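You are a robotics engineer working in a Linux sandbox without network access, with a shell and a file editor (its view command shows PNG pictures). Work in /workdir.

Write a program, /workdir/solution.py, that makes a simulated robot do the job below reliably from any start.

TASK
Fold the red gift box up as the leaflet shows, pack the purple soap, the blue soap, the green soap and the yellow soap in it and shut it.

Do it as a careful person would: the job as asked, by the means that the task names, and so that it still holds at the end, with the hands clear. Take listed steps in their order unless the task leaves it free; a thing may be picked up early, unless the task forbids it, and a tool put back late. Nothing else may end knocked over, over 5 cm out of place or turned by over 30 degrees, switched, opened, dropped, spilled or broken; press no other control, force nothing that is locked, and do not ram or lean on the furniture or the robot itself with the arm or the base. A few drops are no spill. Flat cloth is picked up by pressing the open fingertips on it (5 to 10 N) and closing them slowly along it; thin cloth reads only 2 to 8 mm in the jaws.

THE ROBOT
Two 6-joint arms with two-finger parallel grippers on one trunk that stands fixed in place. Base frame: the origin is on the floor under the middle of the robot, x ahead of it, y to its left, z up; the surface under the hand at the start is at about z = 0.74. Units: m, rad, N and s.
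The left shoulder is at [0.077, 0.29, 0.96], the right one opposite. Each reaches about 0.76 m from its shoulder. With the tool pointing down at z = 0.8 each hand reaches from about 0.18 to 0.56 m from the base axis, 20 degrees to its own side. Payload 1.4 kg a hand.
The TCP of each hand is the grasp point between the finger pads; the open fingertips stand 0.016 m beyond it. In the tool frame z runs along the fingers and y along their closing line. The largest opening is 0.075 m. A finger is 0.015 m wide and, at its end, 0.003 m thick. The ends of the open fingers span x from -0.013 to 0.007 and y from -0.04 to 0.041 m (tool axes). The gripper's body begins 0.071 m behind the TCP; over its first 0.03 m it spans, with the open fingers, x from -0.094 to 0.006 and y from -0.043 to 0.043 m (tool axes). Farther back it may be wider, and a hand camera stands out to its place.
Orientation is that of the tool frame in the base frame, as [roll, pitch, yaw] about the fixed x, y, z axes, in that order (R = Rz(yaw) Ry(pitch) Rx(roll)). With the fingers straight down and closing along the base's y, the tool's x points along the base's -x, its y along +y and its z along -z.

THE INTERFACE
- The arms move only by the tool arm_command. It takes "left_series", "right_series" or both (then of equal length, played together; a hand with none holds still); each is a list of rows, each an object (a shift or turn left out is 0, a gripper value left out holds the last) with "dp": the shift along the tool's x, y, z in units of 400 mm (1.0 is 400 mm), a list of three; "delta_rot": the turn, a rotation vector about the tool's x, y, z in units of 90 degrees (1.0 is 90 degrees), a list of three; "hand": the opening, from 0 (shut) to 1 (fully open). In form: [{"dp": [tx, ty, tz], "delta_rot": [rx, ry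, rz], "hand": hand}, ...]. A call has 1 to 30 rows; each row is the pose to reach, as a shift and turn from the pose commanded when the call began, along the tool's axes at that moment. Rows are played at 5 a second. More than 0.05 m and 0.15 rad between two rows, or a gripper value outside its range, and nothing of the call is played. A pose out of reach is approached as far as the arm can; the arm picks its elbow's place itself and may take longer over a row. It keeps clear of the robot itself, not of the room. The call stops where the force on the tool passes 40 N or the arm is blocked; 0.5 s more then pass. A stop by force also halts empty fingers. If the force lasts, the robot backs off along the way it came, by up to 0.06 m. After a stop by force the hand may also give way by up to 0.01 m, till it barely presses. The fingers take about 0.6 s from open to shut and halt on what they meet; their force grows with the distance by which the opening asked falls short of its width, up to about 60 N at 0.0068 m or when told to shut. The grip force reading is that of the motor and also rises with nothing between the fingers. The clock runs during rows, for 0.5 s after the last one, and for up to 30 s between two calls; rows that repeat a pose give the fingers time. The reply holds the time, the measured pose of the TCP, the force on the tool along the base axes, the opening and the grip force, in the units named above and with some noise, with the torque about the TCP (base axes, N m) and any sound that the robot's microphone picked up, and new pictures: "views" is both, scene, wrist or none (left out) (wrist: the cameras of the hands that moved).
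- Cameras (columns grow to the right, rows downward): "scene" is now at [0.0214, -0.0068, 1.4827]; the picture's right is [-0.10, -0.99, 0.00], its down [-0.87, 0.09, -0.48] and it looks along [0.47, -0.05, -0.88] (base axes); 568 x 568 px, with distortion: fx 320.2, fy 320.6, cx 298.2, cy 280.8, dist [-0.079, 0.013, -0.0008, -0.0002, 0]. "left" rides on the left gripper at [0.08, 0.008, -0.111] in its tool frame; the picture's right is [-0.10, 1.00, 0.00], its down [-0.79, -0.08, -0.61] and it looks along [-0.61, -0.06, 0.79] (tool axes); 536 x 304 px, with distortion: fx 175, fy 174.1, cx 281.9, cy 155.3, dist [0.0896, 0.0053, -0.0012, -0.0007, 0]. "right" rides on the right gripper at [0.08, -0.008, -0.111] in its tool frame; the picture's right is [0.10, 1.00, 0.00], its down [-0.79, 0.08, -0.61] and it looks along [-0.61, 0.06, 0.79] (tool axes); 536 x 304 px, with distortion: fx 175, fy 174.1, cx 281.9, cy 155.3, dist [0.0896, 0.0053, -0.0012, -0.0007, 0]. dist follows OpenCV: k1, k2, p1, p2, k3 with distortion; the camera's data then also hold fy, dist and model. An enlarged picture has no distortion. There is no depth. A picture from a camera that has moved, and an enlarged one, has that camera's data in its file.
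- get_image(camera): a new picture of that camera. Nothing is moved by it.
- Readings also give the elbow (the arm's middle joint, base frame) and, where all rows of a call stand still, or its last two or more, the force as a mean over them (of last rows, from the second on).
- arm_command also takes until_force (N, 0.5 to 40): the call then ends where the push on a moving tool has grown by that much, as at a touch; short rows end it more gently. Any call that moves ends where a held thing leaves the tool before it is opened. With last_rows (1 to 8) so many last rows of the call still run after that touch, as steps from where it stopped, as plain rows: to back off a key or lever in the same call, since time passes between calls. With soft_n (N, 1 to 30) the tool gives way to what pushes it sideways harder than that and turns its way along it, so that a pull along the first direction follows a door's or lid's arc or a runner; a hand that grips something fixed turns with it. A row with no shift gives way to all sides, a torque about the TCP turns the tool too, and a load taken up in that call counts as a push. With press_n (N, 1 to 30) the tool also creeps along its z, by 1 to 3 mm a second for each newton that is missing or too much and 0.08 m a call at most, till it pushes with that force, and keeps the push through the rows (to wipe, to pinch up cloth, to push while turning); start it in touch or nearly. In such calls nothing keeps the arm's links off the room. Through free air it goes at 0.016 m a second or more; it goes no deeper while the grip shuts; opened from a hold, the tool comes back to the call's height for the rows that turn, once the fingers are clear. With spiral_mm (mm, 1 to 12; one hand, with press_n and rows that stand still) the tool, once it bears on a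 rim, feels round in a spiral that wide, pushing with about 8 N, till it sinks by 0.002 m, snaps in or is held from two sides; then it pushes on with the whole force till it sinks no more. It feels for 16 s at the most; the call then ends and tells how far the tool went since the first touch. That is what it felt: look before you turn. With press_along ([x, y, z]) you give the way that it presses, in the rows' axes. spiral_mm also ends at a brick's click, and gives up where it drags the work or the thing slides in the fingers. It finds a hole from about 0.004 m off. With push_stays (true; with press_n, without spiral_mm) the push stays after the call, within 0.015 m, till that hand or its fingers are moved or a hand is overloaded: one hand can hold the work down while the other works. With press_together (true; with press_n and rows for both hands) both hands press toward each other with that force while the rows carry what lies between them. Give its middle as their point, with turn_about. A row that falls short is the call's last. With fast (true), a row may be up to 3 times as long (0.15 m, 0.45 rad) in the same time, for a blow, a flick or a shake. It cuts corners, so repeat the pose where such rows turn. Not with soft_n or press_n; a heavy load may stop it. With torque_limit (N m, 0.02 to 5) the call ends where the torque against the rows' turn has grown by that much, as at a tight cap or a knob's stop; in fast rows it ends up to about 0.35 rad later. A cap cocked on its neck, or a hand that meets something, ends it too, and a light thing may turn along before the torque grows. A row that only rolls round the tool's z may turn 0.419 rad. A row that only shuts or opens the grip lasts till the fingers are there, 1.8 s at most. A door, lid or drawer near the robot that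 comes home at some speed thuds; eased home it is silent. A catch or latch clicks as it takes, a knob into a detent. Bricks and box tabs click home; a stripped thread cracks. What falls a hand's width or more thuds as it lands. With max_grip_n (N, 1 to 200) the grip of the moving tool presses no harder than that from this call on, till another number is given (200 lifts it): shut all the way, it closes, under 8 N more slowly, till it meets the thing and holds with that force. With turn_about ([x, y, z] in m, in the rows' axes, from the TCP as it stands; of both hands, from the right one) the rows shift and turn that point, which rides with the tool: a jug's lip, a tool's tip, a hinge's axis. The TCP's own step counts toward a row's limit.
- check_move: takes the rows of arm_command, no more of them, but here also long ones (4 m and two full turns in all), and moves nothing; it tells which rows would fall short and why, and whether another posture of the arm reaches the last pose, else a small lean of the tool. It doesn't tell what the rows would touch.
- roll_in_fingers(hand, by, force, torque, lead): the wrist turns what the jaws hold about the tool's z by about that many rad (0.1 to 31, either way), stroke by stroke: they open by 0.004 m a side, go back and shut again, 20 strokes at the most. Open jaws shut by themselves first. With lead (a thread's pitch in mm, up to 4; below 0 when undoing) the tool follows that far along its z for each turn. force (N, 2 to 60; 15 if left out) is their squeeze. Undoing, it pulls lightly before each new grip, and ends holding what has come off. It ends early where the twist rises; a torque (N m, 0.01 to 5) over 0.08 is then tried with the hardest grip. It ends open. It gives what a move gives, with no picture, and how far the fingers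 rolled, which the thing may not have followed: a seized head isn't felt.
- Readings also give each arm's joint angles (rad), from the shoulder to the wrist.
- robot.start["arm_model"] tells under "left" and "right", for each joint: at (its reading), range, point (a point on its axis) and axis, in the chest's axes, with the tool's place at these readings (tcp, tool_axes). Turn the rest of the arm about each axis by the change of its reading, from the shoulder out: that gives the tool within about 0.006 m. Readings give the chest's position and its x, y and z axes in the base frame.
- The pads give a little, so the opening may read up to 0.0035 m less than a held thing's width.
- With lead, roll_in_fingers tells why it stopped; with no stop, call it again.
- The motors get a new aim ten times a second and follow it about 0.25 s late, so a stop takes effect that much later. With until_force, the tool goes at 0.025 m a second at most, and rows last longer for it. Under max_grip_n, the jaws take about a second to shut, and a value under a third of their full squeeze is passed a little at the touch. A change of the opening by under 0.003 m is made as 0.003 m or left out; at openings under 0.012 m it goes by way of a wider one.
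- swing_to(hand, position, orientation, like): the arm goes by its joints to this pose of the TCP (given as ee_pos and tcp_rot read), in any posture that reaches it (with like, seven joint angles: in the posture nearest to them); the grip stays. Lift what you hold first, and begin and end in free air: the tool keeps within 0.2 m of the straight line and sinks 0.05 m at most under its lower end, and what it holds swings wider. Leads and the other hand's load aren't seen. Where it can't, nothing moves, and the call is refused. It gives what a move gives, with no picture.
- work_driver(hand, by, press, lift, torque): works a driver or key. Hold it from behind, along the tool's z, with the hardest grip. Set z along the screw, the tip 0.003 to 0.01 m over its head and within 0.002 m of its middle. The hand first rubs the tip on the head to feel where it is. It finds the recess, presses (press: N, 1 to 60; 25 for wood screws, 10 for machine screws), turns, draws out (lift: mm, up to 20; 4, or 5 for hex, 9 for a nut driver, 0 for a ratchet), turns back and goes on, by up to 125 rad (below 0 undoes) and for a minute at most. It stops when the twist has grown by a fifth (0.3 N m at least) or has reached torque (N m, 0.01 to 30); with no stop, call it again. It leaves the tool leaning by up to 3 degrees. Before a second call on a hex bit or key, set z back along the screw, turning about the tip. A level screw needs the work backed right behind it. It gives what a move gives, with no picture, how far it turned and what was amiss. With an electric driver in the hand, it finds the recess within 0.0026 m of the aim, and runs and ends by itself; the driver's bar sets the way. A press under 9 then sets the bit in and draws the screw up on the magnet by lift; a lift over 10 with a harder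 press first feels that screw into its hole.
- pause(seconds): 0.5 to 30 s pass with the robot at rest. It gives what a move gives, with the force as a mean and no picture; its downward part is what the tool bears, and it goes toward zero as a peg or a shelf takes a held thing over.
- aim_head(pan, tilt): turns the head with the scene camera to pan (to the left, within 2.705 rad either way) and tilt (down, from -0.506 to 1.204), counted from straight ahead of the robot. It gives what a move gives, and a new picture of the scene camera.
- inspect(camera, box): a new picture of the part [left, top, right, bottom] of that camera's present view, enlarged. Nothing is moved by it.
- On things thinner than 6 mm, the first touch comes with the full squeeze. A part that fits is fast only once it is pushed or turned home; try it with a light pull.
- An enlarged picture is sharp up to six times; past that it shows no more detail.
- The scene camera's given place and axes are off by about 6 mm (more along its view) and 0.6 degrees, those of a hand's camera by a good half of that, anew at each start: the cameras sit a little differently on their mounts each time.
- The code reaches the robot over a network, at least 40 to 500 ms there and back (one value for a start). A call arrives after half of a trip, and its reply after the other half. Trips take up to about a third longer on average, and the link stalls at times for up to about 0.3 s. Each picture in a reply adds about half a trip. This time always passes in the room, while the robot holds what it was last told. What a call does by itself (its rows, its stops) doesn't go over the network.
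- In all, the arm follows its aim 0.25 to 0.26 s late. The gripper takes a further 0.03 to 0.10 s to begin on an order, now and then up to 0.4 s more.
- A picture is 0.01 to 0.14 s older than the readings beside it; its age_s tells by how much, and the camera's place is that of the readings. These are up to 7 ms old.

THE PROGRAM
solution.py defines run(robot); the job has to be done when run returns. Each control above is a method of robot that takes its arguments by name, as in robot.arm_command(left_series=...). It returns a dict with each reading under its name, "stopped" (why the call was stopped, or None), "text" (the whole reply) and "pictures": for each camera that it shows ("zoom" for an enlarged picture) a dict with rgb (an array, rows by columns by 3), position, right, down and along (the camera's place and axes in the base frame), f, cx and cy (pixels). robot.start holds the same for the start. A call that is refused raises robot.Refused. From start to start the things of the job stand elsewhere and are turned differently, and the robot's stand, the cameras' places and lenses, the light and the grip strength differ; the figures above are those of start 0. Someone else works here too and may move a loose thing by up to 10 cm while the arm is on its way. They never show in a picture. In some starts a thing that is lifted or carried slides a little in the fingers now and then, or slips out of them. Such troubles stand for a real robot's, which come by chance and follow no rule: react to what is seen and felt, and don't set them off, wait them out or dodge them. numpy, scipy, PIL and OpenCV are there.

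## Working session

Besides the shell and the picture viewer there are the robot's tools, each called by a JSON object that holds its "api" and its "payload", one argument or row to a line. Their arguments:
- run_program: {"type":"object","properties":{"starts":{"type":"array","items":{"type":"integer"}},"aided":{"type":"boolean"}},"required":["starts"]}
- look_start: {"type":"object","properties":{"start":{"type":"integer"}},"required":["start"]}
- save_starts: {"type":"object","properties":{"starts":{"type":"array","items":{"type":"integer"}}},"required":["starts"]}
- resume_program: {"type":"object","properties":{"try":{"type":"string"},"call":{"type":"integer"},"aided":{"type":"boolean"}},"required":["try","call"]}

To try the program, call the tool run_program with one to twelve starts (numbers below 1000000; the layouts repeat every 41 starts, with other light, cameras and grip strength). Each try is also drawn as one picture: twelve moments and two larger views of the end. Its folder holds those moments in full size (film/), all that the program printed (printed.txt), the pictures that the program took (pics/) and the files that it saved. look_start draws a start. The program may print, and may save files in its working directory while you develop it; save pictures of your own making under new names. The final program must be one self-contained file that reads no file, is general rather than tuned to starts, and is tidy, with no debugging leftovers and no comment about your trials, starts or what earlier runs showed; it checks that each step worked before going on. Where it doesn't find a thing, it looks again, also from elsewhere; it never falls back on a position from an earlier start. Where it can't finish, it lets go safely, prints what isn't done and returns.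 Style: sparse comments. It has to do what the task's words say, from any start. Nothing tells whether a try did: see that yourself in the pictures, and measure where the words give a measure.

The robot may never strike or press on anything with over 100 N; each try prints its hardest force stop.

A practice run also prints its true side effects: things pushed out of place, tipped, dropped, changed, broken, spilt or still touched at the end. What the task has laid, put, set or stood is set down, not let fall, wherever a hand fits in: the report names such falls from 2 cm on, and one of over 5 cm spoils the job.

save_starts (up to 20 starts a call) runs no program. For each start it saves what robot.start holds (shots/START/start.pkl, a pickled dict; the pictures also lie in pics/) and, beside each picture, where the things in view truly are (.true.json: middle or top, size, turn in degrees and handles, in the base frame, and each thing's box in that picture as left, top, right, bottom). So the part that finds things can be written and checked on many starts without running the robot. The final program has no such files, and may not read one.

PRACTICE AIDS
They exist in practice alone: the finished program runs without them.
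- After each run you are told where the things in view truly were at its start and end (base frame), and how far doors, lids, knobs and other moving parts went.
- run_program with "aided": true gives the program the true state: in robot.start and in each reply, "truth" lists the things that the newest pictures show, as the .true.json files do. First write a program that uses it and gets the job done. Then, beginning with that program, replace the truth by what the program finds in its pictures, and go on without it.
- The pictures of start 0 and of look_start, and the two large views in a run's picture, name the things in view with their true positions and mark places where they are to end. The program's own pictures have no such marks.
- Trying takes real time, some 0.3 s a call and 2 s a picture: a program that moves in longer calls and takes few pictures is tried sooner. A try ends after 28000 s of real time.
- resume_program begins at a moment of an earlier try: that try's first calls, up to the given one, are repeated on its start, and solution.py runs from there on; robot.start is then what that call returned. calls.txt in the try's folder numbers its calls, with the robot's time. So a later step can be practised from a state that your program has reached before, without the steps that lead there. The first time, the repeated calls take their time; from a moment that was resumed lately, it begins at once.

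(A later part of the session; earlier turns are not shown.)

```bash
cd /workdir && ls && wc -l src/*.py dev/*.py | tail -80
```

```text
__pycache__
dev
mk.py
old
pics
runs
shots
solution.py
src
start0
    95 src/a_math.py
   153 src/b_arm.py
    85 src/c_box.py
    97 src/d_room.py
    50 src/e_camera.py
   196 src/f_see.py
   158 src/g_rig.py
   394 src/h_strokes.py
   124 src/i_plan.py
    38 src/j_eyes.py
   206 src/k_fold.py
   200 src/l_soap.py
    69 src/m_main.py
     8 dev/S.py
    51 dev/dry.py
    24 dev/fake.py
   102 dev/harness.py
    33 dev/lay.py
    13 dev/mont.py
    28 dev/stub.py
    10 dev/t20.py
     7 dev/t21.py
    23 dev/t22.py
     9 dev/t23.py
    15 dev/t24.py
    16 dev/t25.py
     9 dev/t30.py
    23 dev/t31.py
    24 dev/x_seat.py
     4 dev/x_sides.py
  2264 total
```

```bash
cd /workdir && cat src/a_math.py src/b_arm.py src/c_box.py src/d_room.py
```

```text
import itertools
import re
from functools import cached_property

import cv2
import numpy as np
from scipy.ndimage import map_coordinates
from scipy.optimize import least_squares
from scipy.spatial import cKDTree
from scipy.spatial.transform import Rotation

MM, DEG = 0.001, np.pi / 180
EX, EY, UP = np.eye(3)
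TABLE = 0.74


class Failed(Exception):
    pass


class Stopped(Exception):
    pass


def unit(v):
    v = np.asarray(v, float)
    return v / np.linalg.norm(v, axis=-1, keepdims=True)


def dot(a, b):
    return (a * b).sum(-1)


def turn(w):
    w = np.asarray(w, float)
    return Rotation.from_rotvec(w.reshape(-1, 3)).as_matrix().reshape(w.shape + (3,))


def rotvec(R):
    return Rotation.from_matrix(R[..., :3, :3]).as_rotvec()


def pose(p=(0, 0, 0), R=np.eye(3)):
    p, R = np.asarray(p, float), np.asarray(R, float)
    T = np.zeros(np.broadcast_shapes(p.shape[:-1], R.shape[:-2]) + (4, 4))
    T[..., :3, :3], T[..., :3, 3], T[..., 3, 3] = R, p, 1
    return T


def inv(T):
    R = np.swapaxes(T[..., :3, :3], -1, -2)
    return pose(-(R @ T[..., :3, 3:])[..., 0], R)


def apply(T, P):
    return np.asarray(P, float) @ T[:3, :3].T + T[:3, 3]


def shifted(T, d):
    return pose(T[..., :3, 3] + d, T[..., :3, :3])


def backed(T, d):
    return shifted(T, -d * T[..., :3, 2])


def frame(z, x):
    z = unit(z)
    x = unit(x - z * dot(np.asarray(x, float), z)[..., None])
    return np.stack([x, np.cross(z, x), z + 0 * x], -1)


def gap(A, B):
    """Shift and turn (world axes) that lead from A to B."""
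    return np.r_[B[:3, 3] - A[:3, 3], rotvec(B[:3, :3] @ A[:3, :3].T)]


def nudged(T, d):
    return pose(T[:3, 3] + d[:3], turn(d[3:]) @ T[:3, :3])


def between(A, B, step=0.04, swing=0.13):
    d = gap(A, B)
    n = max(1, int(np.ceil(max(np.linalg.norm(d[:3]) / step, np.linalg.norm(d[3:]) / swing))))
    return [nudged(A, d * i / n) for i in range(1, n + 1)]


def wrap(a, period=2 * np.pi):
    return (a + period / 2) % period - period / 2


def every(*choices):
    return np.array(list(itertools.product(*choices)), float).T


# A hand's pose is that of the point between its fingertips.
SIDE = {"left": 1.0, "right": -1.0}
OTHER = {"left": "right", "right": "left"}
TIP = pose([-0.003, 0, 0.016])
WRIST = np.array([-0.0408, 0, -0.1824])
LOW = np.array([-2.583, -1.536, 0.035, -1.536, 0.035, -2.059])
HIGH = np.array([3.019, 2.059, 3.054, 1.536, 3.107, 2.059])
UPPER, FORE, NECK, KINK, JAWS = 0.264, 0.2522, 0.074, 0.2402, 0.075
STIFFNESS = np.array([280, 320, 260, 13.5, 13, 10.0])
UNSEEN_GIVE = np.array([0.3, 0.3, 0.3, 0.14, 0.12, 0.1])

# Spheres (x, y, z, radius) that fill a finger and the rest of the hand.
FINGER = MM * np.array([
    [5, 1.5, -2, 2], [-5, 1.5, -2, 2], [5, 3, -15, 3], [-6, 3, -15, 3], [-18, 3, -15, 3], [3, 6, -30, 6],
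    [-14, 5, -30, 5], [-31, 5, -30, 5], [0, 11, -48, 9], [-25, 10, -48, 9], [-48, 8, -48, 8],
    [-2, 16, -66, 11], [-30, 16, -66, 11], [-58, 14, -66, 11], [-80, 12, -75, 11]])
PALM = MM * np.array([[x, y, -100, 18] for x in (-6, -41, -76) for y in (-28, 0, 28)]
                     + [[-41, 0, -135, 36], [83, 0, -127, 17], [55, 0, -135, 8], [28, 0, -140, 8]])
LINK_RADII = MM * np.array([40, 36, 30, 36, 46, 38, 38, 40, 42, 48, 44, 44, 44, 60])
N_FINGERS = 2 * len(FINGER)
N_HAND = N_FINGERS + len(PALM)
RADII = np.r_[FINGER[:, 3], FINGER[:, 3], PALM[:, 3], LINK_RADII]
ENDS = np.flatnonzero(np.tile(FINGER[:, 2] > -0.02, 2))


def links(hand, q):
    """The hand's pose and the places of shoulder, elbow, fourth joint and wrist."""
    s = SIDE[hand]
    q = np.asarray(q, float)
    a, b, c, d, e, f = (q[..., i, None] for i in range(6))
    out = np.cos(a) * EX - s * np.sin(a) * EY
    across = np.cross(UP, out)

    def bent(angle):
        return out * np.sin(angle) + UP * np.cos(angle)

    shoulder = [0.06, 0.3 * s, 0.96] + 0.02 * out
    elbow = shoulder + UPPER * bent(b)
    fourth = elbow + FORE * bent(b + c - KINK)
    u = bent(b + c + d)
    wrist = fourth + NECK * u
    z = u * np.sin(e) - s * across * np.cos(e)
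    x = np.cross(across, u)
    x = x * np.cos(f) - s * np.cross(z, x) * np.sin(f)
    R = np.stack([x, np.cross(z, x), z], -1)
    return pose(wrist - R @ WRIST, R), shoulder, elbow, fourth, wrist


def joints(hand, T):
    s = SIDE[hand]
    R = T[..., :3, :3]
    d = T[..., :3, 3] + R @ WRIST - [0.06, 0.3 * s, 0.96]
    out = unit(d * [1, 1, 0])
    across, x, z = np.cross(UP, out), R[..., 0], R[..., 2]
    pitch = np.arctan2(dot(z, out), z[..., 2]) % (2 * np.pi)
    u = out * np.sin(pitch)[..., None] + UP * np.cos(pitch)[..., None]
    x0 = np.cross(across, u)
    e = d - NECK * u - 0.02 * out
    reach = np.linalg.norm(e, axis=-1)
    bend = np.arccos(np.clip((reach ** 2 - UPPER ** 2 - FORE ** 2) / (2 * UPPER * FORE), -1, 1))
    second = np.arctan2(dot(e, out), e[..., 2]) - np.arctan2(FORE * np.sin(bend), UPPER + FORE * np.cos(bend))
    return np.stack([-s * np.arctan2(out[..., 1], out[..., 0]), second, bend + KINK, pitch - second - bend - KINK,
                     np.pi / 2 + s * np.arcsin(np.clip(dot(z, across), -1, 1)),
                     -s * np.arctan2(dot(np.cross(x0, x), z), dot(x0, x))], -1)


def leeway(q):
    """How far a posture is from the joints' limits and from full stretch, in about millimetres."""
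    room = np.minimum(q - LOW - [0, 0, 0, 0, 0.2, 0], HIGH - q - [0, 0, 0, 0, 0.2, 0]).min(-1)
    reach = np.sqrt(UPPER ** 2 + FORE ** 2 + 2 * UPPER * FORE * np.cos(np.maximum(q[..., 2] - KINK, 0)))
    return np.minimum(room * 80, (UPPER + FORE - 0.007 - reach) * 640)


def give(hand, q, load):
    """How far the soft joints yield when the fingertips exert this force and torque."""
    T, shoulder, elbow, fourth, wrist = links(hand, q)
    s = SIDE[hand]
    foot = np.array([0.06, 0.3 * s, 0.96])
    across = np.cross(UP, unit(shoulder - foot))
    axes = -s * UP, across, across, across, s * np.cross(unit(wrist - fourth), across), -s * T[..., :3, 2]
    return np.stack([dot(axis, np.cross(T[..., :3, 3] - point, load[..., :3]) + load[..., 3:])
                     for axis, point in zip(axes, (foot, shoulder, elbow, fourth, wrist, wrist))], -1) / STIFFNESS


def hand_spheres(T, opening):
    sideways = np.r_[np.ones(len(FINGER)), -np.ones(len(FINGER)), np.zeros(len(PALM))][:, None] * EY
    P = np.r_[FINGER[:, :3], FINGER[:, :3] * [1, -1, 1], PALM[:, :3]]
    P = P + sideways * np.asarray(opening)[..., None, None] / 2
    return P @ np.swapaxes(T[..., :3, :3], -1, -2) + T[..., None, :3, 3]


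def spheres(hand, q, opening):
    T, shoulder, elbow, fourth, wrist = links(hand, q)
    motor = unit(np.cross(wrist - fourth, np.cross(UP, shoulder - [0.06, 0.3 * SIDE[hand], 0])))
    arm = [wrist + 0.078 * motor, wrist + 0.04 * motor, wrist, (wrist + fourth) / 2]
    arm += [fourth + (elbow - fourth) * t for t in (0, 0.2, 0.4, 0.6, 0.8)]
    arm += [elbow + (shoulder - elbow) * t for t in (0, 0.25, 0.5, 0.75, 1)]
    return np.concatenate([hand_spheres(T, opening), np.stack(arm, -2)], -2)


class Arm:
    """Where an arm truly is for its readings; learnt from what its camera sees."""
    SPREAD = np.r_[0.02, 0.02, 0.02, 0.05, 0.04, 0.04, [0.003] * 3, [0.007] * 3, 0.008, 0.008, 0.003]

    def __init__(self, hand, start):
        self.hand = hand
        self.errors = np.zeros(len(self.SPREAD))
        self.mount = inv(self.read(start)) @ camera_pose(start["pictures"][hand])
        self.views = []

    def read(self, reply):
        R = Rotation.from_euler("xyz", reply[self.hand + "_tcp_rot"]).as_matrix()
        return pose(reply[self.hand + "_ee_pos"], R) @ TIP

    def slack(self, q, errors):
        pitch = q[..., 1:4].sum(-1, keepdims=True)
        return errors[:6] + np.sin(pitch) * [0, 0, 0.003, 0.012, 0, 0]

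    def true(self, T, errors=None):
        errors = self.errors if errors is None else errors
        q = joints(self.hand, T)
        off = T[..., :3, 3] - links(self.hand, q)[0][..., :3, 3]
        return shifted(links(self.hand, q + self.slack(q, errors))[0], errors[12:15] + off)

    def solve(self, T):
        return joints(self.hand, shifted(T, -self.errors[12:15]))

    def asked(self, q):
        return q - self.slack(q, self.errors)

    def order(self, T):
        return links(self.hand, self.asked(self.solve(T)))[0]

    def at(self, q):
        return shifted(links(self.hand, q)[0], self.errors[12:15])

    def camera(self, T, errors=None):
        errors = self.errors if errors is None else errors
        return self.true(T, errors) @ nudged(self.mount, errors[6:12])

    def learn(self, reading, seen):
        self.views.append((reading, seen))
        readings, seen = (np.array(v) for v in zip(*self.views))
        tip = inv(self.mount)

        def misfit(errors):
            A, B = self.camera(readings, errors) @ tip, seen @ tip
            turned = rotvec(A[:, :3, :3] @ np.swapaxes(B[:, :3, :3], 1, 2))
            return np.r_[(A - B)[:, :3, 3].ravel() / 0.0013, turned.ravel() / 0.005, errors / self.SPREAD]

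        self.errors = least_squares(misfit, self.errors, loss="soft_l1", f_scale=2, x_scale=self.SPREAD).x


# The blank in mm: x to its right side, y to the lid. Each panel has a parent, the middle of its crease,
# the way from there to its free edge, and an outline.
def mirrored(half):
    return half + [(-x, y) for x, y in half[::-1]]


PANELS = {
    "base": (None, (0, 0), (1, 0), mirrored([(91.5, -86.5), (91.5, 86.5)])),
    "front": ("base", (0, -86.5), (0, -1), mirrored([(91.5, -86.5), (91.5, -134.6)])),
    "rim": ("front", (0, -134.6), (0, -1), mirrored([(88.5, -134.6), (88.5, -141.4)])),
    "inner": ("rim", (0, -141.4), (0, -1),
              mirrored([(88.5, -141.4), (85.5, -186), (68, -186), (66, -189), (34, -189), (32, -186)])),
    "back": ("base", (0, 86.5), (0, 1), mirrored([(91.5, 86.5), (91.5, 134.5)])),
    "lid": ("back", (0, 134.5), (0, 1), mirrored([(87, 134.5), (87, 297.7)])),
    "flap": ("lid", (0, 297.7), (0, 1), mirrored([(82, 297.7), (71, 336.5)]))}
for _mark, _s in (("+", 1), ("-", -1)):
    for _name, _parent, _crease, _way, _outline in (
            ("side", "base", (91.5, 0), (1, 0), [(91.5, -83.2), (139.7, -83.2), (139.7, 83.2), (91.5, 83.2)]),
            ("front ear", "side" + _mark, (116, -83.2), (0, -1),
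             [(94.5, -83.2), (94.5, -141.7), (129, -141.7), (138, -123), (138, -83.2)]),
            ("back ear", "side" + _mark, (116, 83.2), (0, 1),
             [(94.5, 83.2), (94.5, 137.3), (128, 137.3), (138, 119), (138, 83.2)]),
            ("wing", "lid", (87, 216), (1, 0),
             [(87, 141), (96, 146), (106, 153), (116, 166), (127, 184), (127, 276), (87, 290)])):
        PANELS[_name + _mark] = (_parent, (_s * _crease[0], _crease[1]), (_s * _way[0], _way[1]),
                                 [(_s * x, y) for x, y in _outline])
HALF_CARD = 1.5 * MM
FLAT, OUTLINE, EXTENT = {}, {}, {}
for _name, (_parent, _crease, _way, _outline) in PANELS.items():
    FLAT[_name] = pose(MM * np.r_[_crease, 0], frame(UP, np.r_[_way, 0.0]))
    _P = apply(inv(FLAT[_name]), MM * np.c_[_outline, np.zeros(len(_outline))])
    OUTLINE[_name] = _P if np.cross(_P, np.roll(_P, -1, 0))[:, 2].sum() > 0 else _P[::-1]
    EXTENT[_name] = pose((_P.max(0) + _P.min(0)) / 2), (_P.max(0) - _P.min(0)) / 2 + HALF_CARD * UP
CREASES = [name for name in PANELS if name != "base"]
JOINT = {name: inv(FLAT[PANELS[name][0]]) @ FLAT[name] for name in CREASES}


def hinge(degrees):
    c, s = np.cos(degrees * DEG), np.sin(degrees * DEG)
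    return np.array([[c, 0, -s, 0], [0, 1, 0, 0], [s, 0, c, 0], [0, 0, 0, 1]])


def lying(x, y, yaw):
    return pose([x, y, TABLE + HALF_CARD], turn([0, 0, yaw]))


HOME = lying(0, 0, 0)


class Box:
    """The base's pose and each crease's angle in degrees."""

    def __init__(self, T, angles=None):
        self.T = T
        self.angles = dict(angles or dict.fromkeys(CREASES, 0.0))

    def but(self, angles=(), T=None):
        return Box(self.T if T is None else T, {**self.angles, **dict(angles)})

    @cached_property
    def frames(self):
        F = {"base": self.T}
        for name in CREASES:
            F[name] = F[PANELS[name][0]] @ JOINT[name] @ hinge(self.angles[name])
        return F

    def point(self, x, y, z):
        return apply(self.T, MM * np.array([x, y, z - 1.5]))

    def blocks(self, without=()):
        return [(F @ EXTENT[name][0], EXTENT[name][1]) for name, F in self.frames.items() if name not in without]

    def corners(self):
        return np.concatenate([apply(F, OUTLINE[name]) for name, F in self.frames.items()])

    @property
    def place(self):
        """The move along the table that takes a box from HOME to here."""
        return self.T @ inv(HOME)

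    @property
    def yaw(self):
        return np.arctan2(self.T[1, 0], self.T[0, 0])


SOAP = MM * np.array([68, 44, 21])
TOP = pose([0, 0, TABLE - 0.1]), np.array([2, 2, 0.1])
ROBOT_BLOCKS = [(pose([0.054, 0, 0.815]), np.array([0.114, 0.41, 0.042])),
                (pose([0, 0, 0.8]), np.array([0.045, 0.045, 0.75]))]
ROBOT_BLOCKS += [(pose([0.06, y, 0.9]), np.array([0.05, 0.05, 0.06])) for y in (-0.3, 0.3)]


def distances(P, blocks):
    """Signed distance of each point to the nearest block."""
    points = P.reshape(-1, 3).T
    near = np.ones(points.shape[1])
    for T, half in blocks:
        x, y, z = np.abs(T[:3, :3].T @ points - (T[:3, 3] @ T[:3, :3])[:, None]) - half[:, None]
        outside = np.sqrt(np.maximum(x, 0) ** 2 + np.maximum(y, 0) ** 2 + np.maximum(z, 0) ** 2)
        near = np.minimum(near, outside + np.minimum(np.maximum(np.maximum(x, y), z), 0))
    return near.reshape(P.shape[:-1])


def apart(P, radii, Q, others):
    d = dot(P, P)[..., None] + dot(Q, Q)[..., None, :] - 2 * P @ np.swapaxes(Q, -1, -2)
    return (np.sqrt(np.maximum(d, 0)) - radii[:, None] - others).min((-1, -2))


def off_things(P, blocks, touching):
    """Room between a hand or arm and these blocks. With touching, the fingertips may meet them."""
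    spare = distances(P, blocks) - RADII[:P.shape[-2]]
    spare[..., N_FINGERS:] -= 0.006
    if touching:
        spare[..., ENDS] = 1
    return spare.min(-1)


def off_itself(P):
    body = (distances(P[..., :-4, :], ROBOT_BLOCKS) - RADII[:-4] - 0.006).min(-1)
    return np.minimum(body, apart(P[..., :N_HAND, :], RADII[:N_HAND], P[..., -7:, :], RADII[-7:]) - 0.005)


def off_arm(P, other):
    return apart(P, RADII, other, RADII) - 0.008


class Room:
    """What the arms have to keep clear of. The edge's x axis points onto the table."""

    def __init__(self):
        self.edge = None
        self.fixtures = []
        self.soaps = {}

    def depth(self, P):
        return apply(inv(self.edge), P)[..., 0]

    def soap_blocks(self, without=()):
        return [(T, SOAP / 2) for name, T in self.soaps.items() if name not in without]

    def off_fixtures(self, P):
        return (distances(P, self.fixtures) - RADII - 0.015).min(-1)

    def clearance(self, P, box=None, others=(), without=(), touching=False):
        things = [TOP] + (box.blocks(without) if box else []) + self.soap_blocks(without)
        return np.minimum.reduce([off_things(P, things, touching), self.off_fixtures(P), off_itself(P)]
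                                 + [off_arm(P, other) for other in others])


def find_way(start, goal, spare, margin, rng):
    """A list of postures from start to goal between which nothing is in the way, or None."""
    margin = min(margin, spare(np.array([start, goal])).min() - 0.001)

    def free(a, b):
        steps = int(np.abs((b - a) * [1, 1, 0.7, 0.6, 0.5, 0.3]).max() / 0.02) + 2
        return (spare(np.linspace(a, b, steps)) > margin).all()

    low = np.maximum(np.minimum(start, goal) - 0.7, LOW + 0.1)
    high = np.minimum(np.maximum(start, goal) + 0.7, HIGH - 0.1)
    low[2], low[4], high[4] = max(low[2], 0.6), max(low[4], 0.35), min(high[4], 2.8)
    if free(start, goal):
        return [start, goal]
    trees = [[[start]], [[goal]]]
    for attempt in range(500):
        mine, theirs = trees[attempt % 2], trees[1 - attempt % 2]
        aim = rng.uniform(low, high)
        way = min(mine, key=lambda w: np.linalg.norm(w[-1] - aim))
        aim = way[-1] + (aim - way[-1]) * min(1, rng.uniform(0.2, 0.8) / np.linalg.norm(aim - way[-1]))
        if not free(way[-1], aim):
            continue
        mine.append(way + [aim])
        back = min(theirs, key=lambda w: np.linalg.norm(w[-1] - aim))
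        if free(aim, back[-1]):
            way = (way + [aim] + back[::-1])[::-1 if attempt % 2 else 1]
            short = way[:1]
            while len(way) > 1:
                way = way[next(i for i in range(len(way) - 1, 0, -1) if i == 1 or free(way[0], way[i])):]
                short.append(way[0])
            return short
    return None
```

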